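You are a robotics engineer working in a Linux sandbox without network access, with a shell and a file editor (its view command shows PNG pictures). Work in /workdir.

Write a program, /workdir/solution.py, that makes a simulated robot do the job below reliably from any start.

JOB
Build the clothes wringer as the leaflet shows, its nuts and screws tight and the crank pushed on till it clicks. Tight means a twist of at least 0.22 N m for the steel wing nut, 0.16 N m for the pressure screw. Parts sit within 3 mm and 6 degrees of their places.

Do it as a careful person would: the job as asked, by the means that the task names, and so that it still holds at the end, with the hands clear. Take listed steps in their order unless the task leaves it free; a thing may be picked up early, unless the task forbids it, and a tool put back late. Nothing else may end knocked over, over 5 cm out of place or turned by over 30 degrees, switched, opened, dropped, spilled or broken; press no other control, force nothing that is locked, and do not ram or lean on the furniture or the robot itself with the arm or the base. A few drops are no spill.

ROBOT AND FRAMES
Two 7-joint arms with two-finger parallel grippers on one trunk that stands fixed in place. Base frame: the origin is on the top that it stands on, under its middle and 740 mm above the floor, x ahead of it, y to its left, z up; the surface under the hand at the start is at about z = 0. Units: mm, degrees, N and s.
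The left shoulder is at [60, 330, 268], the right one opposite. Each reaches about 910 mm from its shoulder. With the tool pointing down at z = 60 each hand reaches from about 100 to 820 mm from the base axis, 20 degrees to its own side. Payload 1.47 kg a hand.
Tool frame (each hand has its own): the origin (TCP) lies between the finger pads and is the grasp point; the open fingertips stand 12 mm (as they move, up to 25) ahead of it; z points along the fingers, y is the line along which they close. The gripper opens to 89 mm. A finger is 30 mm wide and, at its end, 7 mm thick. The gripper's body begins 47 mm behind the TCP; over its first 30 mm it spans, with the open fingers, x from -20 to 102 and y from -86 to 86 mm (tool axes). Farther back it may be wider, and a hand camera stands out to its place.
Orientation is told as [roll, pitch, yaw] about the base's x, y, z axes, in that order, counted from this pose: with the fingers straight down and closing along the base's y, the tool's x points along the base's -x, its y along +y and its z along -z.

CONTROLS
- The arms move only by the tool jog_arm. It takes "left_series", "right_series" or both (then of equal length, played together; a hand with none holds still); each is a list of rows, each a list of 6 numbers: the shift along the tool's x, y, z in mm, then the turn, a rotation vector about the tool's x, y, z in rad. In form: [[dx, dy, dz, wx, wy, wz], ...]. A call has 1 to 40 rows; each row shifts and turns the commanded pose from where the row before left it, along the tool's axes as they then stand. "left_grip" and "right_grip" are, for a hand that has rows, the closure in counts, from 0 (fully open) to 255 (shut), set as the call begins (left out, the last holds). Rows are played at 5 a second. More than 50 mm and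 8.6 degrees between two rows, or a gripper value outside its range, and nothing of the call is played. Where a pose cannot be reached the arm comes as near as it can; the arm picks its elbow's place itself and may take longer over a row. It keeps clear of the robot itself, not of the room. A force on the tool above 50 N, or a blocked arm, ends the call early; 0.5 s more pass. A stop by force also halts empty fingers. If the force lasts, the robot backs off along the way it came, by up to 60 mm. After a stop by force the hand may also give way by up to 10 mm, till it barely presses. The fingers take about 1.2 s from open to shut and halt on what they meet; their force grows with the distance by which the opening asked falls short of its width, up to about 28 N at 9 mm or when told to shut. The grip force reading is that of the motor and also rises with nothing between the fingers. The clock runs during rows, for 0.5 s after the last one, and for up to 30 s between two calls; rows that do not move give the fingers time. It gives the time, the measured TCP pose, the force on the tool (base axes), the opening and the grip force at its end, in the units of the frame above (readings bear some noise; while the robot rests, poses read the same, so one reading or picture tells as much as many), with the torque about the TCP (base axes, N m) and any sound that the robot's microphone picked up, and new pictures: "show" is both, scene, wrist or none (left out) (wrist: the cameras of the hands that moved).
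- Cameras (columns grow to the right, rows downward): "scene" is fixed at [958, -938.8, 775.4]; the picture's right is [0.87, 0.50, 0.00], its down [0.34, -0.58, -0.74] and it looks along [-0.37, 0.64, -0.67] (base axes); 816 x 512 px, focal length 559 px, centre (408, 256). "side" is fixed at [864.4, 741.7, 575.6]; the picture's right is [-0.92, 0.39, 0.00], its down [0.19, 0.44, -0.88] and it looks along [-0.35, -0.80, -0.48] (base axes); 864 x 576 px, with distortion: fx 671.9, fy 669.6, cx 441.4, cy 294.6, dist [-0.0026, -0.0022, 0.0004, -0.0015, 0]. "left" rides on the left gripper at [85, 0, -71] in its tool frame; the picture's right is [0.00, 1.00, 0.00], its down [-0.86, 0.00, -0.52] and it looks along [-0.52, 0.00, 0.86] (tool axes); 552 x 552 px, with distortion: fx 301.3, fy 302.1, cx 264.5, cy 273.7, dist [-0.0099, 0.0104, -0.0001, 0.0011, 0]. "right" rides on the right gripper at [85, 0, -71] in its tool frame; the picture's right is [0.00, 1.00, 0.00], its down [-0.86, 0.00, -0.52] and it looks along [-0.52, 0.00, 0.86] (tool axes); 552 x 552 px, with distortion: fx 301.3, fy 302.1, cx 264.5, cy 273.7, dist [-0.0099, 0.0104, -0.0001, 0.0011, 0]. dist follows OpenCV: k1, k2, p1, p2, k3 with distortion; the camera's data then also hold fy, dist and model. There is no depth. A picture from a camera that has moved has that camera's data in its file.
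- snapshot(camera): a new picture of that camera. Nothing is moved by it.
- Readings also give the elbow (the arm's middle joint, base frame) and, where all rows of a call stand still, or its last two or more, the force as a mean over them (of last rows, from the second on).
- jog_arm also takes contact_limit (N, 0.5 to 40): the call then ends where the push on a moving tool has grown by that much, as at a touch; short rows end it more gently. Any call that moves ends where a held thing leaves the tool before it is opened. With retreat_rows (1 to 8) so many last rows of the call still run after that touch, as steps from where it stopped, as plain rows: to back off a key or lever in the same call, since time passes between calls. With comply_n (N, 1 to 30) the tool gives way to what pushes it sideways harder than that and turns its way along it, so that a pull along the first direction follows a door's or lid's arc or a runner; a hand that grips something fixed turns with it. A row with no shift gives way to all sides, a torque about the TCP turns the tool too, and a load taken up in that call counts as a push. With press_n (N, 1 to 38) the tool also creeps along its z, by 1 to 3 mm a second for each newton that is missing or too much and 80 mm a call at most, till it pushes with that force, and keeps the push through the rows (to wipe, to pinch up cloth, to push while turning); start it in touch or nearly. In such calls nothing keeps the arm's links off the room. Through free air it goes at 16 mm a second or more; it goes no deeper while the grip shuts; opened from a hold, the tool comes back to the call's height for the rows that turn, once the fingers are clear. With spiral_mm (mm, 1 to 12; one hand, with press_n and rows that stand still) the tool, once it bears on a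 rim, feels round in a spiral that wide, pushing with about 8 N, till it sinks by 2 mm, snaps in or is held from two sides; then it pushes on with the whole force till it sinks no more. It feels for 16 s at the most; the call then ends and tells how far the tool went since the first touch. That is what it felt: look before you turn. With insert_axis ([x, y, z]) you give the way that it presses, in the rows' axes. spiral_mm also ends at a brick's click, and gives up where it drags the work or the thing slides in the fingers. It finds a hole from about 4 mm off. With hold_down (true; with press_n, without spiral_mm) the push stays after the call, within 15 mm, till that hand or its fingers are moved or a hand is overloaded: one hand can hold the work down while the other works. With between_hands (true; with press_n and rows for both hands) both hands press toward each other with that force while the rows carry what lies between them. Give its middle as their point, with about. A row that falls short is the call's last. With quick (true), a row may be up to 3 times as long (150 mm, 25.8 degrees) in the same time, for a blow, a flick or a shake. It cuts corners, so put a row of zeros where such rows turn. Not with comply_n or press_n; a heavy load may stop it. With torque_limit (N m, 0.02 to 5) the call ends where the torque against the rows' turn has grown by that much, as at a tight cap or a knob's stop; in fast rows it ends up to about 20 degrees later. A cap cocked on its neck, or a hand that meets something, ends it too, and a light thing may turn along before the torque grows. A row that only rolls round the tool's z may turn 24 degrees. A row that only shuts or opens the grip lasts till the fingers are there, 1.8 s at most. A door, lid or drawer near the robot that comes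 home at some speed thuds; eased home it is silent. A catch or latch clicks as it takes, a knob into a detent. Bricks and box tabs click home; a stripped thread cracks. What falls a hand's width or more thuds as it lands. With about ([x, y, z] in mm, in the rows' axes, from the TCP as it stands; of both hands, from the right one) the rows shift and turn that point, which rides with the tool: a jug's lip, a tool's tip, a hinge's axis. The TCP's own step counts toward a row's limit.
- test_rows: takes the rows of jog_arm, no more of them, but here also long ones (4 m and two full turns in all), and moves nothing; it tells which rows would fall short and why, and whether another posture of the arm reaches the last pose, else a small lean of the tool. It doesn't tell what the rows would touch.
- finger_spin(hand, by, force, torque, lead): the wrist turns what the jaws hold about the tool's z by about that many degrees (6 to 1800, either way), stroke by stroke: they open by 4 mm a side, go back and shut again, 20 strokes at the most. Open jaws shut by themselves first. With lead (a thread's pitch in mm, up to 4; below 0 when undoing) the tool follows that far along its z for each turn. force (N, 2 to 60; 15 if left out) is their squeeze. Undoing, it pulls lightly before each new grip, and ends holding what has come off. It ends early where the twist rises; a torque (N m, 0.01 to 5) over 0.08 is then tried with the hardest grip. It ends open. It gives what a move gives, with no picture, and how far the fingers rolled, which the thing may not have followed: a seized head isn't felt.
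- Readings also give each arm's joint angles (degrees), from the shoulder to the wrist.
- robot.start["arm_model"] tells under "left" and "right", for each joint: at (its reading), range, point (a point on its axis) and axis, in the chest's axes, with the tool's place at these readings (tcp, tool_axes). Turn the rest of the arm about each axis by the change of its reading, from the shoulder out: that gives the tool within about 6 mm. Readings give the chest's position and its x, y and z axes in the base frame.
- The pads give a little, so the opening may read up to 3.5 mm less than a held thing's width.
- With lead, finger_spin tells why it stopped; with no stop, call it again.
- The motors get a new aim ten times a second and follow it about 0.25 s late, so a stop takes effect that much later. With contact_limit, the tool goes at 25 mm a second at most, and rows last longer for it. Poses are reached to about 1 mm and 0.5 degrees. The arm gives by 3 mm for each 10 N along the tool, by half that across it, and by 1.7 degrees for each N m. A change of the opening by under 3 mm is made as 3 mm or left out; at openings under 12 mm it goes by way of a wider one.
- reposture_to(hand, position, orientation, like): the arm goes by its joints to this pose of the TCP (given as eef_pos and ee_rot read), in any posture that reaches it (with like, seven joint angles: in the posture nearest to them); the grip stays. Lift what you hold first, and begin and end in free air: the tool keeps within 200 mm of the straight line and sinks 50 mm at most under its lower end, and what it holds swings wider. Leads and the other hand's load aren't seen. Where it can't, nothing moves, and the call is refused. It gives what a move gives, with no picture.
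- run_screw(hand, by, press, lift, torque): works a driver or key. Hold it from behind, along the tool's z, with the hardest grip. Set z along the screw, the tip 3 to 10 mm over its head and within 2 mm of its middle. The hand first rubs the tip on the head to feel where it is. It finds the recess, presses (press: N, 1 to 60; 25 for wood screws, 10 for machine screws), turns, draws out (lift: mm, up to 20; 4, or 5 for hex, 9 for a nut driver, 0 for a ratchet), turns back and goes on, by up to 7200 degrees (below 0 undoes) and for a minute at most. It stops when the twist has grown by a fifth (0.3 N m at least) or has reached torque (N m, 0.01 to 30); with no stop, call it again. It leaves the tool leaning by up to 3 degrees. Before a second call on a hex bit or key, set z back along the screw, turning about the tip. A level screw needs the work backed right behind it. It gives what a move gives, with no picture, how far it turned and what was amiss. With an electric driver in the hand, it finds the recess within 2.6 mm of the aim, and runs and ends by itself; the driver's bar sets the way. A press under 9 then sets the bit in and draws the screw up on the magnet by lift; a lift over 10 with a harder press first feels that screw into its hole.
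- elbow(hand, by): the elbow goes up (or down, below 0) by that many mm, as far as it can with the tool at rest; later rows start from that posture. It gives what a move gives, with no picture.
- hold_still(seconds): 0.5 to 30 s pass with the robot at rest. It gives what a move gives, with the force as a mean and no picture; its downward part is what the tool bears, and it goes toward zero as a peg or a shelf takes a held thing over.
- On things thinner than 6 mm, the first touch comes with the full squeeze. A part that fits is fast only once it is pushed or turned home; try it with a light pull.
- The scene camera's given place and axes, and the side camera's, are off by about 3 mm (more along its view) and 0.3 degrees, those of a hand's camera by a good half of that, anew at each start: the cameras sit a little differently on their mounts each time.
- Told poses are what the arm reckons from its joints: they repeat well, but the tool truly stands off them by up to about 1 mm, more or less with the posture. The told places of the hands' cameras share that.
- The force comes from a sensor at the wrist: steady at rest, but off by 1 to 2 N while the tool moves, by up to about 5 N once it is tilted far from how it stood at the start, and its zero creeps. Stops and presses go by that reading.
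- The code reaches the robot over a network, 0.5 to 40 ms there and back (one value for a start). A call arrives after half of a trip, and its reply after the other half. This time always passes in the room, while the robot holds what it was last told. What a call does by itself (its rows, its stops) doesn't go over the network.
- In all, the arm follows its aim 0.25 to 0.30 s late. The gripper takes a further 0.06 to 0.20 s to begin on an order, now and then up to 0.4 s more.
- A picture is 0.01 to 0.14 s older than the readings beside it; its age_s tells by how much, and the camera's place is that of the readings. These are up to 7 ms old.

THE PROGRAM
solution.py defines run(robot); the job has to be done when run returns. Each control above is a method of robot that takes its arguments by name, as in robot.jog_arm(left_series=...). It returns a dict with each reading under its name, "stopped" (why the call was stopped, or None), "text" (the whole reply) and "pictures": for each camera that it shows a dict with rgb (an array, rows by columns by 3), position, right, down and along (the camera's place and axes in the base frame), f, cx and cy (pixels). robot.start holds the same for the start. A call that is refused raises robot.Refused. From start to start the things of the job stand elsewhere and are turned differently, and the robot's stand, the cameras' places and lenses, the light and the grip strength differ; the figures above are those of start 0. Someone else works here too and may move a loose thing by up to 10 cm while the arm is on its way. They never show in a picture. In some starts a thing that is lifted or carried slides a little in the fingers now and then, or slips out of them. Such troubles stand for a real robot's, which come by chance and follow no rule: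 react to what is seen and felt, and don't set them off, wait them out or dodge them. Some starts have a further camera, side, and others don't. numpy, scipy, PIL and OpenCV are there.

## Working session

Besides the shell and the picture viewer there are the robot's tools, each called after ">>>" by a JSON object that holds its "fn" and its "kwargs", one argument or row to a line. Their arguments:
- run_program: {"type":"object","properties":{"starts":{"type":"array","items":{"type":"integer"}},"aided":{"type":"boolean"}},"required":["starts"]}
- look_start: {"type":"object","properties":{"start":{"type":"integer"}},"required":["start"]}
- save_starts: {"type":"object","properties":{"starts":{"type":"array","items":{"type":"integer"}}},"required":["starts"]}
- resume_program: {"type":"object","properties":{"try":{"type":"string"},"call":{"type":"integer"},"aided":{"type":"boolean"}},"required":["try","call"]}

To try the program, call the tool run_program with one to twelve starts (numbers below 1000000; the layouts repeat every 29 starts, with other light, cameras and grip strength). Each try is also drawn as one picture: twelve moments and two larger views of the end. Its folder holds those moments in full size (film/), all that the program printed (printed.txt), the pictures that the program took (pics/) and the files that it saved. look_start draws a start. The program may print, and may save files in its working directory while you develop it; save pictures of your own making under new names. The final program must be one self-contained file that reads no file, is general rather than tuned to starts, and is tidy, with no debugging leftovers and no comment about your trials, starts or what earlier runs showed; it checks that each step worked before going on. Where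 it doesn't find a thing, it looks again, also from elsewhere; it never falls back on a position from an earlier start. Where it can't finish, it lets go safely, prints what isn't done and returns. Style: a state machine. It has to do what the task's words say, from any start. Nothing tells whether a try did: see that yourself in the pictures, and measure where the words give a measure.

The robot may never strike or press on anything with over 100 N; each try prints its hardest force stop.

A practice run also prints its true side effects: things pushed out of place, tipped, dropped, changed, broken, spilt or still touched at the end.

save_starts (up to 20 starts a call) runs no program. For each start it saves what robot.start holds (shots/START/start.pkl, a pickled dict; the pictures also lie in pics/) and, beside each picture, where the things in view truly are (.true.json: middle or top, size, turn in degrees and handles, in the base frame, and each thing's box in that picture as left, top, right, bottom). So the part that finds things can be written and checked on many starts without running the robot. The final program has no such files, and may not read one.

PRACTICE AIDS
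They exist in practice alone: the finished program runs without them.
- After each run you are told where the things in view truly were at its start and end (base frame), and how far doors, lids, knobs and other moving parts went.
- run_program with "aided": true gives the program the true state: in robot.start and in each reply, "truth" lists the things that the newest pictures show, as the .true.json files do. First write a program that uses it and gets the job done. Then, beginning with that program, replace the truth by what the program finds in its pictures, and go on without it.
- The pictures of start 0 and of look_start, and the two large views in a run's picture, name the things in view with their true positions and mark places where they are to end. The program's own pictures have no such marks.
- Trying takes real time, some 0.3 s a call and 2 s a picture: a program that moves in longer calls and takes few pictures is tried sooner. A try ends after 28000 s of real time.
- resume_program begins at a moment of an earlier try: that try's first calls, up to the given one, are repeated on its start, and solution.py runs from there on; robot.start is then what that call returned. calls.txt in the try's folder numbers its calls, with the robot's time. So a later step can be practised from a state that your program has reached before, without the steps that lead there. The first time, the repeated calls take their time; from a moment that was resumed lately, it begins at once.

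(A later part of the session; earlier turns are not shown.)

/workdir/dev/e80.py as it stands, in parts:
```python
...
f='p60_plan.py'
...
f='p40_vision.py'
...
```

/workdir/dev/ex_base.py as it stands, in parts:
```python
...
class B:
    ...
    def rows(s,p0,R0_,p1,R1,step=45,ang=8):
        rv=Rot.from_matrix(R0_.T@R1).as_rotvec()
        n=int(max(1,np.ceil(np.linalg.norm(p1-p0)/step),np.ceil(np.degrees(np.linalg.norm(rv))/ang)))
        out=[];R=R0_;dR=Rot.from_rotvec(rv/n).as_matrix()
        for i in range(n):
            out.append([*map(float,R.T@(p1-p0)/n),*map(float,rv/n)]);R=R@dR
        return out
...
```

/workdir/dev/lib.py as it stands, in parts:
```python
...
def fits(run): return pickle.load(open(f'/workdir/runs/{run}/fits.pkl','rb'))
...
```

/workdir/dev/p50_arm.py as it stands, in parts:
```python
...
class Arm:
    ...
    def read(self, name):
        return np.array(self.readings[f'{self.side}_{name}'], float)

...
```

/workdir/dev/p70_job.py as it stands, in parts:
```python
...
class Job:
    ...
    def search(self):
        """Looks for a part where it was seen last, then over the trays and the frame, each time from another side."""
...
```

```bash
cd /workdir/dev && cat p30_parts.py p40_vision.py; cat build.py x4.py x2.py ed.py lg.sh
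```

```text
# ---------------------------------------------------------------- the kit

POST = 118.0
SIDES = (1, -1)
TRAY_FLOOR, TRAY_RIBS, TRAY_RIM = 4.0, 14.0, 16.0


def frame_shape():
    solids = [box((-140, 140), (-75, 75), (0, 12), 'green')]
    for end in SIDES:
        thick = (end * POST - 12, end * POST + 12)
        solids += [box((-90, 90), (end * 27, end * 31), (12, 16), 'green'),
                   box(thick, (-13, 13), (12, 56), 'green'),
                   Cylinder((end * POST, -end * 20), 3, 2, 184, 208)]
        for side in SIDES:
            wing = [(side * 27, 72), (side * 68, 72), (side * 68, 65), (side * 27, 25)]
            solids += [box(thick, (side * 13, side * 27), (12, 184), 'green'),
                       Prism(wing, 0, end * POST - 6, end * POST + 6, 'green'),
                       Cylinder((end * POST, side * 53), 2.5, 2, 72, 82)]
    return Shape(solids, rounding=1.8)


def pan_shape():
    walls = [box((-104, 104), (side * 23.1, side * 24.6), (-10, 10), 'grey') for side in SIDES]
    walls += [box((side * 102.5, side * 104), (-23.1, 23.1), (-10, 10), 'grey') for side in SIDES]
    return Shape(walls + [box((-102.5, 102.5), (-23.1, 23.1), (-10, -8.5), 'grey')], rounding=0.5)


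def bearing_shape():
    solids = [box((-12.8, 12.8), (-6, 6), (-10, -0.7), 'brass')]
    for side in SIDES:
        solids.append(box((-12.8, 12.8), (side * 6, side * 12.2), (-10, 10), 'brass'))
        for end in SIDES:
            solids.append(box((end * 12.8, end * 16.5), (side * 6, side * 19), (-6.5, 10), 'brass'))
        solids.append(box((side * 12.8, side * 16.5), (-6, 6), (-6.5, -0.7), 'brass'))
    return Shape(solids, spacing=3, rounding=1.3)


def saddle_shape():
    flanges = [box((end * 12.8, end * 16.5), (-19, 19), (-10, 0.3), 'brown') for end in SIDES]
    return Shape([box((-12.8, 12.8), (-12.4, 12.4), (-14, 0.3), 'brown'), Cylinder((0, 0), 4, 2, 0.3, 13, 'brown')]
                 + flanges, spacing=3, rounding=0.8)


def roller_shape(cranked):
    solids = [Cylinder((0, 0), 20, 0, -100, 100, 'white')]
    for end in SIDES:
        if cranked:
            solids += [Cylinder((0, 0), 14, 0, end * 100, end * 104.5, 'brass'),
                       Cylinder((0, 0), 12.2, 0, end * 107, end * 129, 'brass')]
        solids.append(Cylinder((0, 0), 5, 0, end * 100, 163 if cranked and end > 0 else end * 136))
    return Shape(solids, rounding=2.5)


def plank_shape(half_width, half_height, holes):
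    marks = [hole(x, y, side * half_height, radius, side) for x, y, radius in holes for side in SIDES]
    return Shape([box((-130, 130), (-half_width, half_width), (-half_height, half_height), 'wood')], marks)


def bar_shape():
    tongues = [box((end * 105, end * 130), (-12.4, 12.4), (-6, 6), 'green') for end in SIDES]
    return Shape([box((-105, 105), (-16, 16), (-6, 6), 'green')] + tongues)


def spring_shape():
    return Shape([Cylinder((0, 0), 8.4, 2, 0, 24)], [hole(0, 0, 23, 5.9), hole(0, 0, 1, 5.9, -1)], 3, 1.5,
                 ring_of('dark', 3.3, 22.5) + ring_of('steel', 7.2, 23))


def nut_shape():
    wings = [Prism([(3, side * 8), (12, side * 18), (19, side * 18), (19, side * 13), (8, side * 5)], 1, -1.75, 1.75)
             for side in SIDES]
    spots = [('steel', (side * x, 0, x + 2)) for side in SIDES for x in (10, 12, 14, 16)]
    return Shape([Cylinder((0, 0), 8, 2, 0, 8)] + wings, [hole(0, 0, 8, 3)], 2, spots=spots + ring_of('steel', 5.5, 8))


def screw_shape():
    return Shape([box((-18, 18), (-3.7, 3.7), (32, 50), 'red'), Cylinder((0, 0), 8, 2, 24.5, 32, 'red'),
                  Cylinder((0, 0), 4, 2, 0, 24.5)], spacing=3, rounding=1.0)


def crank_shape():
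    return Shape([Cylinder((0, 0), 10.6, 0, -18.6, 6.3, 'green'), box((-5, 5), (10, 75.3), (-5, 5), 'green'),
                  Cylinder((70.3, 0), 11, 0, 5.5, 66, 'orange')], spacing=4)


def tray_shape(x, y, ribs=()):
    walls = [box((-x, x), (side * (y - 4.5), side * y), (0, TRAY_RIM)) for side in SIDES]
    walls += [box((side * (x - 4.5), side * x), (-y, y), (0, TRAY_RIM)) for side in SIDES]
    return Shape(walls + [box((-x, x), (-y, y), (0, TRAY_FLOOR)), *ribs])


FRAME = frame_shape()
LARGE_TRAY = tray_shape(165, 140, [box((end * 80, end * 88), (87, 129), (0, TRAY_RIBS)) for end in SIDES])
SMALL_TRAY = tray_shape(62, 144.5)
SHAPES = {
    'frame': FRAME,
    'pan': pan_shape(),
    'bearing': bearing_shape(),
    'plain roller': roller_shape(False),
    'crank roller': roller_shape(True),
    'saddle': saddle_shape(),
    'spring': spring_shape(),
    'bar': bar_shape(),
    'beam': plank_shape(27, 8, [(end * POST, -end * 20, 3.5) for end in SIDES] + [(end * 58, 0, 4.2) for end in SIDES]),
    'nut': nut_shape(),
    'screw': screw_shape(),
    'board': plank_shape(22, 6, [(end * POST, 0, 3.6) for end in SIDES]),
    'crank': crank_shape(),
}


# ---------------------------------------------------------------- the hand

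CAMERA = pose((85, 0, -71), np.array([[0, 1, 0], [-0.8557, 0, -0.5175], [-0.5175, 0, 0.8557]]).T)


def fingertip(opening):
    """How far the fingertips stand ahead of the tool's origin."""
    return float(np.sqrt(55 ** 2 - (opening / 2 - 9) ** 2) - 30.04)


def closure(opening):
    return int(round(np.interp(opening, (0, 3.2, 7.6, 16, 26, 36.8, 46.8, 58, 68, 78.8, 88.8),
                               (255, 245, 230, 210, 180, 150, 120, 90, 60, 30, 0))))


@functools.lru_cache(maxsize=None)
def hand_shape(opening, whole=True):
    """The gripper at an opening in whole mm; if not whole, only as much as its own camera sees."""
    tip, pad = fingertip(opening), opening / 2
    knuckle = np.interp(opening, (0, 33, 44, 89), (53, 67, 70.5, 87))
    solids = [box((-28, 28), (-48, 48), (-85, -45)) if whole else box((-24, 24), (-90, 90), (-85, -49.5))]
    for side in SIDES:
        link = [(side * pad, tip - 40), (side * (pad + 22), tip - 40), (side * (pad + 30), tip - 55), (0, -50)]
        solids += [box((-15.5, 15.5), (side * pad, side * (pad + 7)), (tip - 11, tip)),
                   box((-15.5, 15.5), (side * pad, side * (pad + 14)), (tip - 40, tip - 11)),
                   Prism(link[:3] + [(side * min(pad + 4, 20), -47)], 0, -15, 15),
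                   box((-8, 8), (side * 30, side * knuckle), (tip - 78, tip - 58))]
    if whole:
        solids += [box((-37, 37), (-48, 48), (-120, -85)), Cylinder((0, 0), 46, 2, -285, -120),
                   box((-57, -31), (-16, 16), (-118, -80)), box((75, 112), (-13, 13), (-96, -62)),
                   box((28, 75), (-13, 13), (-110, -80))]
    return Shape(solids)
# ---------------------------------------------------------------- pictures

# Each paint as ranges of log(red / green), log(green / blue) and brightness.
PAINTS = {
    'green': ((-0.8, -0.22), (0.05, 0.42), (20, 200)),
    'wood': ((-0.02, 0.22), (0.1, 0.48), (120, 300)),
    'white': ((-0.06, 0.12), (-0.06, 0.24), (90, 300)),
    'grey': ((-0.2, 0.06), (-0.2, 0.12), (40, 300)),
    'steel': ((-0.18, 0.14), (-0.25, 0.25), (50, 300)),
    'dark': ((-2.0, 2.0), (-2.0, 2.0), (0, 85)),
    'brass': ((-0.02, 0.24), (0.04, 1.5), (60, 300)),
    'brown': ((0.26, 0.55), (0.22, 0.75), (55, 235)),
    'orange': ((0.33, 0.7), (0.2, 0.65), (90, 300)),
    'red': ((0.45, 2.0), (-0.15, 0.2), (70, 300)),
    'blue': ((-0.9, -0.12), (-0.95, -0.22), (25, 300)),
}


def sample(image, pixels):
    spots = np.asarray(pixels, np.float32).reshape(-1, pixels.shape[-2], 2)
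    values = cv2.remap(image, spots[..., 0], spots[..., 1], cv2.INTER_LINEAR)
    return values.reshape(pixels.shape[:-1] + image.shape[2:])


def edge_field(tone, blur, faint):
    """Edge directions as doubled angles, of length near 1 wherever the contrast is clear."""
    smooth = cv2.GaussianBlur(tone, (0, 0), blur)
    gx, gy = (cv2.Sobel(smooth, cv2.CV_32F, *order, scale=blur / 8) for order in ((1, 0), (0, 1)))
    terms = np.dstack([np.sum(gx * gx - gy * gy, 2), np.sum(2 * gx * gy, 2), np.sum(gx * gx + gy * gy, 2)])
    terms = cv2.GaussianBlur(terms, (0, 0), 0.7 * blur)
    around = cv2.GaussianBlur(terms[..., 2], (0, 0), 1.5 * blur)
    field = terms[..., :2] / (0.6 * terms[..., 2] + 0.4 * around + faint ** 2)[..., None]
    return 1.3 * field - 0.8 * cv2.GaussianBlur(field, (0, 0), 3 * blur)


def balance(tangents):
    """Weights that keep a few short edges from being outvoted by many parallel ones."""
    weights = np.sum((unit(tangents) @ unit(tangents).T) ** 8, 1) ** -0.6
    return weights / weights.sum()


class View:
    """A hand camera's picture, freed of distortion, and where it was taken."""

    def __init__(self, picture, opening, mount, shift):
        left, _, right = np.linalg.svd(np.array([picture['right'], picture['down'], picture['along']]).T)
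        self.told = shift @ pose(picture['position'], left @ right)
        self.pose, self.tool = self.told @ mount, self.told @ inverse(CAMERA)
        self.focal, self.centre = picture['f'], np.array([picture['cx'], picture['cy']]) - 0.5
        lens, ideal = (np.array([[self.focal, 0, self.centre[0]], [0, fy, self.centre[1]], [0, 0, 1]])
                       for fy in (picture.get('fy', self.focal), self.focal))
        self.size = np.array(picture['rgb'].shape[1::-1])
        maps = cv2.initUndistortRectifyMap(lens, np.asarray(picture.get('dist', np.zeros(5)), float), None, ideal,
                                           tuple(map(int, self.size)), cv2.CV_32FC1)
        self.rgb = cv2.remap(np.asarray(picture['rgb'], np.float32), *maps, cv2.INTER_LINEAR,
                             borderMode=cv2.BORDER_REPLICATE)
        self.tone = np.sqrt(self.rgb * 255)
        self.smooth = cv2.GaussianBlur(self.tone, (0, 0), 0.7)
        self.hand = hand_shape(int(np.clip(round(opening), 0, 89)), whole=False)
        self.cache = {}

    def field(self, blur):
        if blur not in self.cache:
            self.cache[blur] = edge_field(self.tone, blur, 3.0)
        return self.cache[blur]

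    def paint(self, name):
        """For each pixel, from 0 to 1, how well it agrees with a paint."""
        if name not in self.cache:
            smooth = cv2.GaussianBlur(self.rgb, (0, 0), 1.0) + 2
            red, green, blue = np.log(smooth).transpose(2, 0, 1)
            measures = zip((red - green, green - blue, smooth.max(2)), PAINTS[name], (0.08, 0.1, 25))
            self.cache[name] = np.prod([np.clip(1 + np.minimum(value - low, high - value) / soft, 0, 1)
                                        for value, (low, high), soft in measures], 0).astype(np.float32)
        return self.cache[name]

    def pixels(self, local):
        return self.focal * local[..., :2] / np.maximum(local[..., 2:], 1.0) + self.centre

    def project(self, points):
        return self.pixels(apply(inverse(self.pose), points))

    def shows(self, points, others=()):
        """Which points lie in the picture with neither the hand nor the other things before them."""
        pixels = self.project(points)
        shown = (apply(inverse(self.pose), points)[:, 2] > 25) & np.all((pixels > 5) & (pixels < self.size - 6), 1)
        for shape, where in [(self.hand, self.tool), *others]:
            if shown.any():
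                into, margin = inverse(where), 2.0 if shape is self.hand else 0.3
                shown[shown] = ~shape.blocks(apply(into, self.pose[:3, 3]), apply(into, points[shown]), margin)
        return shown

    def edges(self, shape, where, others=()):
        """The shape's visible edge points and tangents, in its own axes."""
        eye = apply(inverse(where), self.pose[:3, 3])
        points, tangents = shape.seen(eye)
        shown = self.shows(apply(where, points), others)
        shown &= np.abs(np.sum(unit(points - eye) * unit(tangents), 1)) < 0.97
        return points[shown], tangents[shown]

    def agreement(self, points, tangents, poses, blur):
        """For each pose of a thing, how well the picture's edges run along its edges, at best 1."""
        local = inverse(self.pose) @ poses
        turned = local[:, :3, :3].transpose(0, 2, 1)
        spots, ways = points @ turned + local[:, None, :3, 3], tangents @ turned
        dx, dy = np.moveaxis(ways[..., :2] - spots[..., :2] / spots[..., 2:] * ways[..., 2:], -1, 0)
        field = sample(self.field(blur), self.pixels(spots))
        along = (field[..., 0] * (dy * dy - dx * dx) - 2 * field[..., 1] * dx * dy) / (dx * dx + dy * dy + 1e-9)
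        return along @ balance(tangents)

    def colour(self, shape, where, others=()):
        """How well the picture shows the thing's paints where it would be."""
        points = apply(where, shape.inner)
        shown = self.shows(points, others)
        if not shown.any():
            return 0.5
        pixels, paints = self.project(points[shown]), shape.paints[shown]
        shares = [sample(self.paint(paint), pixels[paints == paint]).mean() for paint in set(paints)]
        return float(np.prod(shares) ** (1 / len(shares)))

    def constraints(self, shape, where, reach, others=()):
        """Rows that tie small moves of the thing and of the camera to the edges found within reach (px)."""
        points, tangents = self.edges(shape, where, others)
        if len(points) < 6:
            return np.zeros((0, 12)), np.zeros(0)
        local = inverse(self.pose) @ where
        spots, ways = apply(local, points), tangents @ local[:3, :3].T
        slope = spots[:, :2] / spots[:, 2:]
        along = unit(ways[:, :2] - slope * ways[:, 2:])
        across = np.c_[-along[:, 1], along[:, 0]]
        steps = np.arange(-reach - 1, reach + 1.01, 0.5)
        line = self.pixels(spots)[:, None] + steps[:, None] * across[:, None]
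        profile = sum(sample(self.smooth, line + shift * along[:, None]) for shift in (-1, 0, 1)) / 3
        contrast = np.linalg.norm(profile[:, 2:] - profile[:, :-2], axis=2)
        before, here, after = contrast[:, :-2], contrast[:, 1:-1], contrast[:, 2:]
        peaks = np.where((here >= before) & (here > after), here * np.exp(-0.8 * (steps[2:-2] / reach) ** 2), 0)
        best = np.arange(len(points)), peaks.argmax(1)
        bend = np.minimum(before[best] - 2 * here[best] + after[best], -1e-6)
        offset = steps[2:-2][best[1]] + np.clip(0.25 * (before[best] - after[best]) / bend, -0.5, 0.5)
        weight = np.clip((np.where(peaks[best] > 0, here[best], 0) - 3) / 10, 0, 1)
        weight *= np.clip(1 - (offset / (reach + 0.5)) ** 2, 0, 1) ** 2 / (1 + (offset / max(0.5, reach / 3)) ** 2)
        weight = np.sqrt(weight * min(1.0, 60 / len(points))) / 0.5
        pull = self.focal / spots[:, 2:] * np.c_[across, -np.sum(across * slope, 1)]
        own = pull @ local[:3, :3]
        return np.c_[own, np.cross(points, own), -pull, -np.cross(spots, pull)] * weight[:, None], offset * weight


def spread(x, y, z, roll, pitch, yaw):
    """How uncertain a pose is along and about its own axes, from mm and degrees."""
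    return np.r_[x, y, z, np.radians([roll, pitch, yaw])]


def twists(steps):
    poses = np.tile(np.eye(4), (len(steps), 1, 1))
    poses[:, :3, 3], poses[:, :3, :3] = steps[:, :3], Rotation.from_rotvec(steps[:, 3:]).as_matrix()
    return poses


def align(views, shape, where, doubt, others=()):
    """Searches the poses about a guess for the one whose edges agree best with the pictures."""
    sights = []
    for view in views:
        points, tangents = view.edges(shape, where, others)
        every = len(points) // 120 + 1
        if len(points) >= 8:
            sights.append(functools.partial(view.agreement, points[::every], tangents[::every]))
    if not sights:
        return where
    found, random = [], np.random.default_rng(0)
    for stages in (((2.5, 1.0, 700), (2.5, 0.4, 300), (1.0, 0.2, 300), (1.0, 0.08, 200)),
                   ((1.0, 1.2, 2500), (1.0, 0.3, 700), (1.0, 0.1, 300))):
        parents = np.zeros((1, 6))
        for blur, scale, count in stages:
            steps = np.vstack([parents, parents[random.integers(len(parents), size=count)]
                               + random.normal(size=(count, 6)) * scale])
            poses = where @ twists(steps * doubt)
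            scores = np.mean([agreement(poses, blur) for agreement in sights], 0) - 0.006 * np.sum(steps ** 2, 1)
            parents = steps[np.argsort(-scores)[:16]]
        found.append((scores.max(), poses[scores.argmax()]))
    return max(found, key=lambda best: best[0])[1]


def refine(views, shape, where, prior, doubt, others=(), reaches=(2.5, 2.0, 1.5, 1.5)):
    """Fits a pose to the edges in the pictures, drawn toward a prior of the given doubt."""
    for reach in reaches:
        normal, right = np.diag(doubt ** -2.0), -untwist(inverse(prior) @ where) / doubt ** 2
        for view in views:
            rows, offsets = view.constraints(shape, where, reach, others)
            normal, right = normal + rows[:, :6].T @ rows[:, :6], right + rows[:, :6].T @ offsets
        where = where @ twist(np.linalg.solve(normal, right))
    return where


def likeness(view, shape, where, others=()):
    """From 0 to 1, how much the picture shows this thing at this pose; None if it is mostly out of sight."""
    points, tangents = view.edges(shape, where, others)
    if len(points) < np.clip(0.2 * len(shape.seen(apply(inverse(where), view.pose[:3, 3]))[0]), 8, 40):
        return None
    edges = float(view.agreement(points, tangents, where[None], 1.0)[0])
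    return edges * (0.5 + 0.5 * view.colour(shape, where, others)) if len(shape.inner) else edges


def track(view, shape, guess, doubt, others=(), earlier=()):
    """The pose near a guess at which a picture and earlier ones show the thing, and its likeness there."""
    views = [*earlier, view]
    where = refine(views, shape, align(views, shape, guess, doubt, others), guess, doubt, others)
    return where, likeness(view, shape, where, others) or 0.0


def calibrate(views, frame):
    """Fits a camera's seat on its hand together with the frame's pose, from pictures taken all round."""
    mount, level = np.zeros(6), flat(*frame[:2, 3], 0, yaw_of(frame))
    doubt = np.r_[spread(20, 20, 0.4, 0.1, 0.1, 5), spread(1.5, 1.5, 2.2, 0.2, 0.2, 0.2)]
    for view in views:
        view.pose = view.told
    seen = [track(view, FRAME, level, spread(4, 4, 2, 0.2, 0.2, 0.7))[0] for view in views]
    for reach in (2, 3, 2.5, 2, 2, 1.5, 1.5, 1.5):
        normal, right = np.diag(doubt ** -2.0), -np.r_[untwist(inverse(level) @ frame), mount] / doubt ** 2
        for view, where in zip(views, seen):
            rows, offsets = view.constraints(FRAME, where, reach)
            offsets = offsets + rows[:, :6] @ untwist(inverse(frame) @ where)
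            normal, right = normal + rows.T @ rows, right + rows.T @ offsets
        step = np.linalg.solve(normal, right)
        frame, mount = frame @ twist(step[:6]), mount + step[6:]
        seen = [frame] * len(views)
        for view in views:
            view.pose = view.told @ twist(mount)
    return twist(mount), frame


def sweep(view, shape, lying, centre, half_span, period, count):
    """Slides and turns the thing's outline over a top view of the table; gives the poses that agree best."""
    points, tangents = shape.seen(apply(inverse(lying), (0, 0, 1e4)))
    points, tangents = apply(lying, points), tangents @ lying[:3, :3].T
    lengths = np.linalg.norm(tangents[:, :2], axis=1)
    nearness = np.exp(-((points[:, 2, None] - points[:, 2]) / 6) ** 2)
    height = points[np.argmax(nearness @ lengths), 2]
    level = (lengths > 0.3) & (np.abs(points[:, 2] - height) < 12)
    weights = balance(tangents[level, :2]) * np.sqrt(lengths[level])
    points, tangents = points[level, :2] @ (1, 1j), unit(tangents[level, :2]) @ (1, 1j)
    inner = apply(lying, shape.inner)[:, :2] @ (1, 1j)
    radius = np.abs(points).max()
    cell = float(np.clip(radius / 16, 1.0, 2.5))
    size = cv2.getOptimalDFTSize(int(2 * (half_span + radius) / cell))
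    axis = (np.arange(size) - size // 2) * cell
    ground = np.dstack([*np.meshgrid(centre[0] + axis, centre[1] + axis), np.full((size, size), height)])
    pixels = view.project(ground)
    inside = cv2.erode(np.all((pixels > 2) & (pixels < view.size - 3), 2).astype(np.uint8), np.ones((7, 7)))
    field = edge_field(sample(view.smooth, pixels), 1.0, 4.0) * inside[..., None]
    layers = [(fft.fft2(field[..., 0] + 1j * field[..., 1]), points, -tangents ** 2 * weights / weights.sum(), 2)]
    for paint in set(shape.paints):
        mine = inner[shape.paints == paint]
        layers.append((fft.fft2(sample(view.paint(paint), pixels) - 1), mine, np.full(len(mine), 0.5 / len(inner)), 0))
    yaws = np.linspace(0, period, max(1, int(np.radians(period) * radius / (2.5 * cell))), endpoint=False)
    scores = np.empty((len(yaws), size, size), np.float32)
    for index, turn in enumerate(np.exp(1j * np.radians(yaws))):
        total = 0
        for spectrum, spots, weights, power in layers:
            stamp, cells = np.zeros((size, size), np.complex64), np.round(spots * turn / cell)
            np.add.at(stamp, (cells.imag.astype(int), cells.real.astype(int)), weights * turn ** power)
            total = total + spectrum * np.conj(fft.fft2(stamp))
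        scores[index] = fft.ifft2(total).real
    scores[:, np.abs(axis) > half_span] = scores[:, :, np.abs(axis) > half_span] = -1
    found, near = [], int(np.ceil(max(5.0, 0.15 * radius) / cell))
    for _ in range(count):
        index, row, column = np.unravel_index(scores.argmax(), scores.shape)
        found.append((float(scores[index, row, column]), flat(*ground[row, column, :2], 0, yaws[index]) @ lying))
        scores[np.abs(wrap(yaws - yaws[index], period)) < 25,
               max(row - near, 0):row + near + 1, max(column - near, 0):column + near + 1] = -1
    return found
import sys,glob,argparse
a=argparse.ArgumentParser(); a.add_argument('--resume'); a.add_argument('--stop'); a.add_argument('--first'); a.add_argument('--extra'); a.add_argument('--skip',type=int,default=0); a.add_argument('--final',action='store_true'); a=a.parse_args()
src='\n\n'.join(open(f).read().strip('\n')+'\n' for f in sorted(glob.glob('/workdir/dev/p[0-9][0-9]_*.py')))
if not a.final:
    res=None
    if a.resume: r,c=a.resume.split(':'); res=f'/workdir/runs/{r}/s{int(c):04d}.pkl'; open(res)
    src+=f"\nRESUME={res!r}; STOP={tuple(a.stop.split(':')) if a.stop else None!r}; FIRST={a.first!r}; SKIP={a.skip}\n"
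    src+="STATES='wake find_frame survey choose search approach take carry insert try_beside thread tighten let_go grip_anew hang_crank rub_board measure_frame press_crank check recover finish give_up put_down'.split()\n"
    if a.extra: src+='\n'+open('/workdir/dev/'+a.extra).read()
    src+=open('/workdir/dev/tail.py').read()
compile(src,'solution.py','exec'); open('/workdir/solution.py','w').write(src); print(len(src.split('\n')),'lines')
T_MAX = 2600
import os
START = int(os.getcwd().split('start')[-1].split('_')[0]) if 'start' in os.getcwd() else 0
T_MAX = 700
LAY = {4: ['pan', 'plain roller', 'plain roller'], 8: ['spring', 'spring', 'bar', 'bar', 'bearing', 'bearing'], 1: ['spring', 'spring', 'bar', 'bar']}.get(START, [])
def EXTRA(job):
    job.todo = [s for s in STEPS if s.kind == 'pan']
    if START in (2, 6, 4): KINDS['pan'].grips = [g for g in PAN_GRIPS if g.width < 2 and (START != 6 or g.cost > 4.9)]
    KINDS['spring'].grips = [g for g in SPRING_GRIPS if tilt_of(g.pose @ pose(rotation=DOWN)) > 10]
_rp = resting_places
def resting_places(bench, kind):
    ps = _rp(bench, kind)
    return [p for p in ps if np.linalg.norm(p[:2, 3] - (bench.frame[:2, 3] - (167, 200))) < 60] if LAY or HOOK.get('on') else ps
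HOOK = {}
_choose = Job.choose
def _ch(s):
    HOOK['on'] = True
    while LAY and s.frame_known:
        kind = LAY.pop(0); s.thing = s.plan = s.way = None; s.placed = False
        things = sorted(s.bench.loose(kind), key=lambda t: t.pose[0, 3])
        for t in things[:1] if HOOK.get('kind') == kind else things:
            home = HOOK.get('home') if HOOK.get('kind') == kind else None
            if home is not None:
                step = laying_down(kind, inverse(s.bench.frame) @ home); f = make_plan(s.bench, s.arms, [t], step); f = f and (step, *f)
            else: f = lay_aside(s.bench, s.arms, t, lambda: can_take(s.bench, s.arms, t))
            if f:
                HOOK.update(kind=kind, home=t.pose); s.step, s.thing, s.plan = f; print('FORCED', kind, (s.bench.frame @ s.plan.goal)[:3, 3]); return s.approach
        print('FORCED none for', kind)
    HOOK['on'] = False
    return _choose(s)
Job.choose = _ch
def sub(f,a,b,n=1):
    s=open(f).read(); assert s.count(a)>=1,(f,a); assert n==0 or s.count(a)==n,(f,a,s.count(a)); open(f,'w').write(s.replace(a,b))
def between(f,a,b,new):
    s=open(f).read(); i=s.index(a); j=s.index(b,i) if b else len(s); open(f,'w').write(s[:i]+new+s[j:])
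#!/bin/bash
# lg.sh RUN FROM TO [all]
awk -v a=$2 -v b=$3 '/^\[[0-9]+ t=/{n=substr($1,2)+0} n>=a && n<=b' /workdir/runs/$1/log.txt | grep -vE "CONTACT${4:+|^    fit}" | sed -E 's/ r=[0-9]+//; s/  +/ /g; s/want \[[^]]*\]//; s/np.float64//; s/array//g; s/\[ /[/g; s/ \]/]/g' | cut -c1-170
```

```bash
cd /workdir/dev && for r in 119 120 123; do echo == $r; grep -n "Setback\|STATE\|state" /workdir/runs/026_start$r/log.txt | head -0; grep -n "slid" /workdir/runs/026_start$r/log.txt | head; done; ./lg.sh 026_start123 20 75
```

```text
== 119
90:Setback: the drip pan has slid in the fingers
== 120
87:Setback: the drip pan has slid in the fingers
== 123
99:Setback: the drip pan has slid in the fingers
159:Setback: the drip pan has slid in the fingers
[26 t=78] choose: drip pan 
[26 t=78] approach: drip pan ('left', ([-22. , 0. , 26.08]), (1.0), 64.0, 0.0, True, 0)
 fit v29 pan d [0.43 0.53 -1.48 -0.02 0.54 -0.64] like 0.59
 fit v29 pan d [0.85 0.13 -0.25 -0.18 0.03 0.19] like 0.57
 fit v29 pan d [-0.45 -0.3 -0.01 -0.01 -0.02 -0.11] like 0.55
 fit v31 pan d [3.37 -0.34 1.46 0.17 0.03 -0.13] like 0.51
 fit v31 pan d [-0.03 1.02 -0.72 -0.28 -0.23 -0.54] like 0.51
 fit v31 pan d [0.24 -0.26 -0.18 -0.02 -0.08 -0.01] like 0.45
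[31 t=97] take: drip pan 
[34 t=104] carry: drip pan (50.0, ([0. , -0.1 , -1.1 , 0.02, 0.02, 0.01]))
 fit v36 pan d [-0.22 0.33 -2.01 -0.01 0.04 -0.2] like 0.58
 fit v36 pan d [-1.04 0.42 -2.12 1.23 -0.04 -0.2] like 0.58
 fit v36 frame d [0.22 0.09 -0.11 -0.04 0.01 0.] like 0.46
 fit v39 pan d [-0.02 0.02 -0.07 0.02 -0.06 0.01] like 0.60
 fit v39 pan d [-0.02 0.01 -0.09 -0.09 -0.08 0.01] like 0.60
 fit v39 frame d [-0.29 -0.18 -0.11 0.01 0. -0.02] like -1.00
 t114 h 176.3/176.4 off [-0.6 -0.4 -0.5]  F [-0. -0.1 0.1] T [-0.01 -0.02 -0.01] 
 t115 h 175.7/175.2 off [0.1 0.2 0.6]  F [-0. -0.1 0.1] T [-0.02 -0.03 -0.01] 
 t116 h 174.2/174.0 off [0.1 -0.2 -0.5]  F [-0.1 -0.1 0.1] T [-0.02 -0.02 -0.01] 
[42 t=116] insert: drip pan 
 t118 h 167.8/168.0 off [-0.1 0.3 0.6]  F [-0. -0.1 0.1] T [-0.04 -0.02 0.] 
 STOP t119 h 164.1/164.1 off [0.1 0.7 -0.5]  F [0. 0. -0.2] T [-0.04 -0.01 -0.02] 
 t121 h 164.0/163.0 off [0.7 -0.2 -0.5]  F [-0.1 0. -0.] T [-0.04 -0.02 -0.01] 
 t122 h 162.5/161.9 off [-0.7 0.2 0.6]  F [-0. -0.2 -0.1] T [-0.02 -0.01 -0.01] 
 STOP t123 h 162.3/161.9 off [-0.4 0.3 0.6]  F [0. -0.2 -0.1] T [-0.02 0. -0.02] 
 t124 h 162.6/161.2 off [0.4 0.9 -0.5]  F [-2.8 -0. 1.3] T [0.01 -0.11 0.06] 
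 t125 h 162.3/160.1 off [0.7 -0.8 -0.5]  F [-2.2 0.7 1.9] T [0.02 -0.25 0.08] 
 t126 h 161.7/159.0 off [0.4 -0.5 -0.9]  F [-3.2 -0.3 3.3] T [-0.01 -0.37 0.02] 
 t128 h 161.2/157.9 off [0.4 -0.6 -0.7]  F [-3. -1.1 3.8] T [-0.15 -0.43 -0.21] 
 STOP t135 h 12.4/12.8 off [-0.9 -0.3 -0.5]  F [0.2 -0.5 0.9] T [-0.05 0.09 0.02] 
 t136 h 12.2/11.3 off [-0.8 -0.2 -0.5]  F [0.5 -0.2 2.7] T [-0.09 0.16 0.01] 
 t138 h 11.8/10.2 off [-0.9 0.1 -0.5]  F [-0.6 -0.7 4.7] T [-0.12 0.3 -0.01] 
 t139 h 11.7/9.1 off [-0.9 0.4 -0.5]  F [-2.5 -1.5 6.1] T [0.06 0.37 0.19] 
 t140 h 11.5/8.0 off [-0.9 0.5 -0.3]  F [-1.4 -0.6 7.] T [-0.14 0.4 0.06] 
 t141 h 11.3/6.9 off [-0.9 0.6 -0.3]  F [-2.9 -0.3 8.7] T [0.14 0.28 -0.09] 
 STOP t142 h 11.4/6.9 off [-1.7 -0.8 -0.7]  F [-0.1 0.4 2.3] T [0.06 0.19 -0.04] 
 t143 h 11.6/6.9 off [-1.5 -1.1 -0.9]  F [-0.8 2. 1.4] T [0.14 -0.03 -0.16] 
 t144 h 11.5/6.9 off [-1.2 -1.4 -1.3]  F [-0.5 2.3 0.6] T [0.05 0.08 -0.13] 
 t146 h 11.5/6.9 off [-1.1 -1.4 -1.7]  F [-0. 1.3 1.1] T [0. 0.1 -0.07] 
 t147 h 11.5/6.9 off [-1.1 -1.4 -1.5]  F [0.5 0.8 1.2] T [0.08 0.07 -0.06] 
 t148 h 11.2/5.8 off [-1.6 -1.4 -1.5]  F [1.1 1.1 2.8] T [-0.08 0.29 -0.04] 
 t149 h 10.9/4.7 off [-1.7 -1.3 -1.5]  F [0.7 0.1 4.8] T [0.12 0.29 0.01] 
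 t150 h 10.5/3.6 off [-1.6 -1.3 -1.5]  F [0.5 -0. 5.] T [0.11 0.38 0.02] 
[65 t=150] try_beside: drip pan 
 t152 h 19.2/15.0 off [-1.6 -1.6 -1.5]  F [-0. -0.1 -0.1] T [-0.06 -0.02 -0.02] 
 t153 h 18.3/14.9 off [-0.8 -0.6 -0.3]  F [-3.2 -0.5 0.5] T [-0.04 -0.05 -0.03] 
 t154 h 17.7/13.7 off [-0.9 0.1 -0.5]  F [-2.8 -0.7 0.6] T [-0.02 -0.06 -0.02] 
 t155 h 17.5/12.5 off [-0.9 -0.4 0.3]  F [-2.6 -0.2 0.7] T [-0.06 -0.07 -0.07] 
[69 t=155] insert: drip pan 
 t157 h 13.3/8.5 off [-1. 0.1 0.3]  F [-0.4 1.1 0.3] T [0.05 -0.04 -0.09] 
 STOP t158 h 10.9/8.5 off [-1. 0.1 0.6]  F [0.1 0.2 1.4] T [0.05 0.08 -0.06] 
 t159 h 10.9/8.5 off [-1.1 0.2 0.6]  F [0.4 0.2 1.3] T [0.03 0.06 -0.05] 
 t160 h 11.1/8.5 off [-1.7 0. 0.3]  F [0.7 1.1 1.2] T [0.06 -0. -0.11] 
 t162 h 10.9/7.6 off [-1.7 -0.2 0.1]  F [-0.4 2.1 1.3] T [0.1 0.1 -0.18] 
 t163 h 10.5/6.5 off [-1. -0.3 -0.1]  F [-1.6 -0.4 3.8] T [0.07 0.39 0.] 
 t164 h 10.5/5.4 off [-1. -0.3 -0.1]  F [-3.7 -1.8 6.3] T [0.03 0.34 -0.02] 
 t165 h 10.5/4.3 off [-1. -0.3 -0.1]  F [-1.7 -1.7 7.] T [-0.01 0.44 0.07] 
 t166 h 10.3/3.2 off [-1.1 -0.2 -0.3]  F [-2.4 -2.2 8.6] T [0.09 0.43 -0.04] 
```

```bash
cd /workdir/dev && ./lg.sh 026_start119 30 62 | head -50; ./lg.sh 026_start120 30 62 | head -50
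```

```text
[31 t=99] take: drip pan 
[34 t=106] carry: drip pan (50.2, ([0.4 , 0.3 , -1.1 , -0.04, 0.08, -0.01]))
 fit v36 pan d [0.09 0.09 -1.47 0. -0. 0.27] like 0.66
 fit v36 pan d [0.24 0.09 -1.5 0.07 0.01 0.28] like 0.66
 fit v36 frame d [0.23 -0.09 0.05 0.03 -0. 0.09] like 0.50
 fit v39 pan d [0.38 0.03 0.06 0.04 0.02 0.] like 0.69
 fit v39 pan d [0.85 0.07 0.04 0.75 0.07 0.] like 0.69
 fit v39 frame d [0.66 -0.23 -0.25 0. -0.01 0.01] like -1.00
 t116 h 176.4/176.4 off [0.1 -0.3 0.1]  F [0.1 -0.1 0.1] T [-0.01 0.01 0.] 
 t117 h 175.1/175.2 off [0.4 0.9 0.1]  F [-0. -0.1 -0.] T [0.01 -0.03 -0.] 
 t118 h 173.6/174.0 off [0.3 -0.3 0.1]  F [0. -0.2 -0.2] T [-0.02 0.07 0.] 
[42 t=118] insert: drip pan 
 t121 h 168.4/168.0 off [-0.2 0.1 -0.9]  F [0.9 -0. 1.5] T [-0.08 0.18 -0.01] 
 t122 h 168.4/167.3 off [-0.2 0.1 -0.9]  F [1.7 0.4 1.9] T [-0.04 0.17 -0.02] 
 t123 h 167.1/166.2 off [0.2 0.3 -0.3]  F [2.2 0.5 2.7] T [-0.03 0.33 -0.09] 
 t131 h 10.4/8.7 off [0.5 0.4 -0.1]  F [0.2 -1.2 4.] T [0. -0.26 -0.04] 
 t132 h 10.4/8.7 off [0.5 0.4 0.1]  F [0. -0.9 4.1] T [0.07 -0.3 -0.06] 
 t133 h 10.1/8.2 off [0.5 0.2 0.3]  F [0.4 -0. 5.2] T [-0.14 -0.31 0.02] 
 t134 h 10.1/7.1 off [0.5 0. 0.3]  F [0.5 -0.2 5.2] T [0.1 -0.31 0.05] 
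 t136 h 8.7/6.0 off [0.6 0.8 -0.3]  F [1.5 -1. 7.5] T [0.1 -0.41 0.15] 
 STOP t137 h 8.0/6.0 off [0.7 -0.1 -0.3]  F [0. 0.3 0.9] T [-0.08 -0.06 0.02] 
 t138 h 9.0/6.0 off [0.4 0. -0.3]  F [-0.2 0.1 -0.2] T [-0.04 -0.04 -0.] 
 t139 h 8.7/5.8 off [0.5 -0.2 0.8]  F [-0.3 -0.2 0.2] T [0.01 -0.11 -0.01] 
 t140 h 8.5/4.7 off [0.7 0.6 -0.3]  F [-0.2 -0.8 3.8] T [0.05 -0.33 -0.08] 
 t141 h 7.9/3.6 off [0.6 0.9 -0.3]  F [-0.5 -1.7 5.2] T [0.04 -0.42 -0.12] 
 t143 h 7.6/2.5 off [0.6 1.1 -0.1]  F [-0.9 0.1 5.1] T [-0.09 -0.37 0.09] 
 t144 h 7.0/1.4 off [0.7 1.2 -0.1]  F [0.3 0.1 6.7] T [-0.13 -0.39 0.09] 
 t145 h 6.1/0.3 off [0.8 0.9 0.1]  F [-0.2 0.6 6.2] T [-0.12 -0.43 0.1] 
 STOP t146 h 5.8/0.3 off [0.7 -0.2 0.1]  F [0.5 0.5 1.7] T [0.01 -0.15 0.03] 
 t147 h 6.0/0.3 off [0.7 -1.1 0.3]  F [1.7 1.5 1.3] T [0.12 -0.18 0.06] 
 t148 h 6.0/0.3 off [0.7 -1.1 0.3]  F [2.2 1.5 1.5] T [0.13 -0.23 0.02] 
 t149 h 6.1/0.3 off [0.7 -1. 0.3]  F [0.4 0.3 1.8] T [0.02 -0.08 0.01] 
 t151 h 6.2/0.3 off [0.7 -1. 0.3]  F [-0.2 -0. 1.8] T [0.05 -0.11 0.01] 
[31 t=100] take: drip pan 
[34 t=106] carry: drip pan (50.0, ([-0.2 , 0.2 , -1. , -0.03, 0. , 0.]))
 fit v36 pan d [0.72 0.02 -1.46 -0.01 -0.12 -0.03] like 0.63
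 fit v36 pan d [1.24 0. -1.56 -0.03 -0.05 -0.02] like 0.63
 fit v36 frame d [-0.09 0.18 0.35 0.06 0. 0.03] like 0.60
 fit v39 pan d [0.62 0.02 -0.04 0.01 0.05 0.01] like 0.68
 fit v39 pan d [1.08 0.04 -0.09 0.46 0.09 -0.] like 0.69
 fit v39 frame d [0.48 -0.28 -0.19 0.01 -0.01 0.02] like -1.00
 t117 h 176.8/176.4 off [0.1 0.7 -0.4]  F [-0. -0.1 -0.2] T [0. 0.01 0.] 
 t118 h 175.2/175.2 off [-0.7 -0.1 0.4]  F [-0. -0.1 -0.2] T [-0.02 0. -0.] 
 t119 h 173.7/174.0 off [1. -0.4 0.4]  F [0.2 -0. -0.1] T [0. 0.04 0.] 
[42 t=119] insert: drip pan 
 t122 h 168.6/168.0 off [-0.7 0.3 -0.6]  F [1. -0.3 1.4] T [0.02 0.14 0.03] 
 STOP t129 h 19.3/19.2 off [0.3 0.5 -0.4]  F [2.1 0.2 0.2] T [0.04 0.02 -0.01] 
 t130 h 18.5/18.2 off [0.1 -0.1 -0.4]  F [2.5 0.1 0.7] T [0. 0.09 0.02] 
 t132 h 17.1/17.1 off [0.3 -0.1 0.4]  F [1.2 0.1 0.3] T [0.01 0.02 -0.05] 
 STOP t133 h 16.8/16.8 off [0.6 0.4 0.6]  F [1. -0.7 -0.2] T [0.05 -0. 0.01] 
 t134 h 15.0/15.7 off [0.6 0.3 0.6]  F [-0.1 -0.1 -0.3] T [-0.01 -0.07 -0.] 
 STOP t135 h 14.6/14.5 off [0.5 0.3 -0.6]  F [0.8 -1. 1.] T [0.05 -0.1 0.03] 
 t136 h 14.2/13.5 off [0.8 0.5 -0.4]  F [2.4 -0.4 2.8] T [0.04 -0.16 -0.01] 
 t137 h 14.1/12.4 off [0.8 0.4 -0.4]  F [1.6 0.5 4.4] T [-0.06 -0.25 -0.01] 
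 t139 h 13.6/11.3 off [0.9 0.4 -0.2]  F [1.6 -0.2 6.3] T [-0.16 -0.42 0.01] 
 t140 h 13.4/10.2 off [0.7 0.4 -0.2]  F [0.6 0.9 6.1] T [-0.1 -0.38 -0.] 
 t141 h 12.1/8.2 off [0.8 0.4 -0.2]  F [0.8 0.5 7.9] T [-0.21 -0.37 -0.02] 
 t142 h 11.6/8.2 off [0.9 0.2 -0.2]  F [0.9 0.6 7.2] T [-0.19 -0.41 -0.] 
[55 t=142] try_beside: drip pan 
 t144 h 15.8/16.1 off [1.2 -1.4 -0.]  F [-0.3 0.4 0.7] T [0.04 -0.11 0.03] 
 t145 h 15.7/16.0 off [0.8 -1.1 -0.]  F [2.3 0.1 1.6] T [0.04 -0.12 0.] 
 t146 h 14.3/14.8 off [1. -0.5 0.6]  F [2.2 -0.1 0.7] T [0.03 -0.01 -0.07] 
 t147 h 13.2/13.6 off [1.2 0. 1.]  F [2.2 -1. 0.8] T [0.08 0.01 0.] 
[59 t=147] insert: drip pan 
 STOP t148 h 11.3/11.6 off [1. 0.8 -0.]  F [0.4 -0.3 -0.1] T [-0.02 -0.06 0.01] 
 t150 h 10.7/10.2 off [1. 1.4 -0.2]  F [0. -0.4 1.6] T [-0. -0.12 0.03] 
 t151 h 10.4/9.1 off [1.6 0.7 -0.2]  F [-1. 0.3 3.4] T [-0.06 -0.24 0.07] 
 t152 h 10.1/8.0 off [1.6 0.4 0.2]  F [-0.6 1.1 5.] T [-0.07 -0.39 0.09] 
 STOP t154 h 5.0/5.4 off [1.8 0.1 -0.2]  F [0.2 0. 0.5] T [-0.01 -0.06 -0.] 
 t155 h 5.0/3.9 off [1.3 0.5 -0.2]  F [-0.4 -0.4 3.1] T [0.05 -0.25 -0.03] 
```

```bash
cd /workdir/dev && cat tail.py | head -120; cat > t78.py <<'E'
import re,glob
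for d in sorted(glob.glob('/workdir/runs/02[2-6]_start*')):
    try: L=open(d+'/log.txt').read().split('\n')
    except: continue
    on=False; rows=[]; head=''; fits=[]
    for l in L:
        m=re.match(r'\[(\d+) t=\d+\] (\w+): (.*)',l)
        if m:
            if m[2]=='approach' and 'drip pan' in m[3] and not head: head=re.sub(r'\s+',' ',m[3].replace('np.float64','').replace('array',''))
            if m[2]=='carry' and 'drip pan' in m[3]: on=True
            if m[2] in('let_go','try_beside','recover') and on: end=m[2]; break
        if on:
            m=re.search(r'h\s*([-\d.]+)/\s*([-\d.]+) off \[([^]]*)\].*F \[([^]]*)\]',l)
            if m: rows.append((float(m[1]),[float(x) for x in m[3].split()],[float(x) for x in m[4].split()]))
            m=re.search(r'fit v\d+ (pan|frame) d \[([^]]*)\]',l)
            if m: fits.append((m[1],[float(x) for x in m[2].split()]))
    if not rows: continue
    fx=[(r[0],r[2][0]) for r in rows if abs(r[2][0])>0.8 and r[0]>15]
    p=[f[1] for f in fits if f[0]=='pan'][::2]; fr=[f[1] for f in fits if f[0]=='frame']
    print(d[-12:],head[9:75],end,'h',rows[-1][0],'dx',[q[0] for q in p[:2]],'dz',[q[2] for q in p[:2]],'fr',[q[0] for q in fr[:2]],fx[:2])
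E
python t78.py
```

```text
# ======== dev hooks
import pickle, os, glob, time, traceback
np.set_printoptions(precision=2, suppress=True, linewidth=170)
DEV = dict(calls=0, shots=[], n=0, last=None)
class _Robot:
    def __init__(s, r): s._r = r; s.start = r.start; s.Refused = r.Refused
    def __getattr__(s, k):
        f = getattr(s._r, k)
        def g(**a):
            DEV['calls'] += 1
            rep = f(**a)
            if k != 'snapshot':
                extra = [l for l in rep['text'].split('\n') if not l.startswith(('t:', 'left_', 'right_', 'chest', 'left joints', 'right joints')) and l.strip()]
                if any('leant' in e for e in extra): print('   joints', rep['left_joint angles'], rep['right_joint angles'])
                if k == 'elbow': print('   elbow', a, '->', rep[a['hand'] + '_elbow'])
                if extra or (rep['stopped'] and 'asked' not in rep['stopped']): print('   #%d' % DEV['calls'], k, (rep['stopped'] or '').replace("the force on the tool changed by as much as was asked; the commanded pose now lies on the row's line, as far along as the tool got", 'CONTACT'), [e[:200] for e in extra if rep['stopped'] is None or rep['stopped'] not in e])
                DEV['t'] = rep['t']; DEV['rep'] = rep
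                if rep['t'] > globals().get('T_MAX', 1e9): raise SystemError('dev time cap')
            if rep.get('truth'): DEV['truth'] = rep['truth']; DEV['truth_no'] = DEV['calls']
            return rep
        return g
_look = Arm.look
def _lk(s):
    pic = s.robot.snapshot(camera=s.side)['pictures'][s.side]
    v = View(pic, s.opening, s.mount, s.shift); v.no = DEV['calls']; v.side = s.side; v.file = os.path.abspath('v%04d.pkl' % v.no)
    pickle.dump(dict(pic=pic, opening=s.opening, mount=s.mount, shift=s.shift, side=s.side, state=DEV.get('state'), truth=DEV.get('truth') if DEV.get('truth_no') == v.no else None), open('v%04d.pkl' % v.no, 'wb'))
    return v
Arm.look = _lk
def _name(shape): return next((k for k, v in SHAPES.items() if v is shape), '?')
_refine = refine
def refine(views, shape, where, prior, doubt, others=(), *a, **k):
    out = _refine(views, shape, where, prior, doubt, others, *a, **k)
    if not DEV.get('quiet'):
        v = views[-1]
        DEV.setdefault('fits', []).append(dict(no=v.no, kind=_name(shape), where=out, prior=prior, doubt=doubt, others=[(_name(a), b) for a, b in others], state=DEV.get('state')))
        print('    fit v%d %s d' % (v.no, _name(shape)), untwist(inverse(prior) @ out) * [1, 1, 1, 57.3, 57.3, 57.3], 'like %.2f' % (likeness(v, shape, out, others) or -1))
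    return out
def _quiet(f):
    def g(*a, **k):
        q = DEV.get('quiet'); DEV['quiet'] = True
        try: return f(*a, **k)
        finally: DEV['quiet'] = q
    return g
_ti = Bench.take_in
def _take_in(s, sightings):
    before = list(s.things); _ti(s, sightings)
    print('    took in', [(t.kind, round(l, 2), t.pose[:3, 3].round().tolist()) for l, t in sightings if t in s.things and t not in before], 'missing', s.missing())
Bench.take_in = _take_in
_insp = Job.inspect
def _inspect(s, seat):
    w, l = _insp(s, seat); print('    INSPECT', s.step.name, 'like %.2f' % l, untwist(inverse(seat) @ w) * [1, 1, 1, 57.3, 57.3, 57.3]); return w, l
Job.inspect = _inspect
_vs = Vice.shift
def _vshift(s, shifts):
    _vs(s, shifts); print('    vice', np.round(shifts, 1).tolist(), s.forces.round(1).tolist(), [apply(a.pose, (-15.5, 0, fingertip(a.opening))).round(1).tolist() for a in s.arms])
Vice.shift = _vshift
Bench.sightings = _quiet(Bench.sightings); Bench.review = _quiet(Bench.review)
_travel = Arm.travel
def _tr(s, goal, *a, **k):
    _travel(s, goal, *a, **k); DEV.setdefault('elbow', []).append((DEV['calls'], s.side, s.read('elbow'))); DEV.setdefault('lag', []).append((DEV['calls'], s.side, untwist(inverse(goal) @ s.pose) * [1, 1, 1, 57.3, 57.3, 57.3], bool(s.load)))
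Arm.travel = _tr
_play = Way.play
def _wp(s, poses, opening=None, rest=2, **limit):
    out = _play(s, poses, opening, rest, **limit)
    print('     %s t%.0f h %.1f/%.1f' % ('STOP' if out else '    ', DEV.get('t', 0), s.height, s.told), 'off', s.offset.round(1), 'want', s.wanted.round(1), 'F', s.force.round(1), 'T', s.torque, ('spin %.0f w %.1f' % (s.spin, s.arm.opening)) if s.spin else '')
    return out
Way.play = _wp
_NM = {'drip pan': 'pan', 'brass bearing': 'bearing', 'saddle block': 'saddle', 'coil spring': 'spring', 'pressure bar': 'bar', 'top beam': 'beam', 'steel wing nut': 'nut', 'pressure screw': 'screw', 'feed board': 'board', 'wringer frame': 'frame'}
def _truth(job):
    if DEV.get('truth') and job.thing:
        c = [t for t in DEV['truth'] if _NM.get(t['name'], t['name']) == job.thing.kind]
        if c:
            t = min(c, key=lambda t: np.linalg.norm(np.array(t['centre']) - job.thing.pose[:3, 3]))
            f = [t for t in DEV['truth'] if t['name'] == 'wringer frame']
            print('    TRUTH', job.thing.kind, 'in frame', apply(inverse(job.bench.frame), t['centre']).round(1), 'yaw', t.get('yaw'), 'tilt', t.get('tilt'), 'minus mine', (t['centre'] - job.thing.pose[:3, 3]).round(1), 'frame err', f and (f[0]['centre'] - job.bench.frame[:3, 3])[:2].round(1), round(yaw_of(job.bench.frame), 1))
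def _dump(job):
    def enc(v):
        if isinstance(v, (Plan, Way)): return (type(v).__name__, v.arm.side, {k: x for k, x in vars(v).items() if k != 'arm'})
        return v
    d = dict(job={k: enc(v) for k, v in vars(job).items() if k not in ('robot', 'arms', 'left', 'right', 'todo')}, todo=[s.name for s in job.todo],
             arms={a.side: dict(aim=a.aim, mount=a.mount, shift=a.shift, load=a.load and (_name(a.load[0]), a.load[1]), told_opening=a.told_opening) for a in job.arms},
             readings={k: v for k, v in job.left.readings.items() if k not in ('pictures', 'truth')}, calls=DEV['calls'])
    return d
class _U(pickle.Unpickler):
    def find_class(s, m, n): return globals()[n] if n in ('Bench', 'Thing', 'Grip', 'Plan', 'Step') else super().find_class(m, n)
def _plain(o):
    if isinstance(o, View): return {'__view': getattr(o, 'file', None)}
    if type(o).__name__ in ('Bench', 'Thing', 'Grip', 'Step', 'Hunt'):
        if id(o) not in _plain.m: _plain.m[id(o)] = {'__cls': type(o).__name__}; _plain.m[id(o)].update({k: _plain(v) for k, v in vars(o).items()})
        return _plain.m[id(o)]
    if isinstance(o, dict): return {k: _plain(v) for k, v in o.items()}
    if isinstance(o, (list, tuple)): return type(o)(_plain(v) for v in o)
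    return o
def _view(f):
    d = pickle.load(open(f, 'rb')); v = View(d['pic'], d['opening'], d['mount'], d['shift']); v.file = f; v.no = int(f[-8:-4]); return v
def _unplain(o):
    if isinstance(o, dict) and '__view' in o: return _view(os.path.join(os.path.dirname(RESUME), os.path.basename(o['__view'])) if not os.path.exists(o['__view']) else o['__view'])
    if isinstance(o, dict) and '__cls' in o:
        if id(o) not in _unplain.m:
            x = object.__new__(globals()[o['__cls']]); _unplain.m[id(o)] = x
            vars(x).update({k: _unplain(v) for k, v in o.items() if k != '__cls'})
        return _unplain.m[id(o)]
    if isinstance(o, dict): return {k: _unplain(v) for k, v in o.items()}
    if isinstance(o, (list, tuple)): return type(o)(_unplain(v) for v in o)
    return o
def _wrap(name):
    f = getattr(Job, name)
    def g(s):
        DEV['state'] = (name, s.todo[0].name if s.todo else None)
        _plain.m = {}
        pickle.dump(dict(_plain(_dump(s)), state=name), open('s%04d.pkl' % DEV['calls'], 'wb'))
        pickle.dump(DEV.get('fits', []), open('fits.pkl', 'wb'))
        print('[%d t=%.0f r=%.0f] %s: %s' % (DEV['calls'], DEV.get('t', 0), time.time() - DEV['t0'], name, DEV['state'][1]),
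              (s.plan.arm.side, s.plan.grip.pose[:3, 3], round(s.plan.grip.cost, 1), s.plan.opening, s.plan.release, s.step.lasting, round(tilt_of(s.plan.goal))) if name == 'approach' else (s.arm.opening, s.arm.wrench) if name == 'carry' else '')
        if STOP and (name, DEV['state'][1]) == STOP: return None
        out = f(s)
        if name in ('check', 'approach'): _truth(s)
        return out
```

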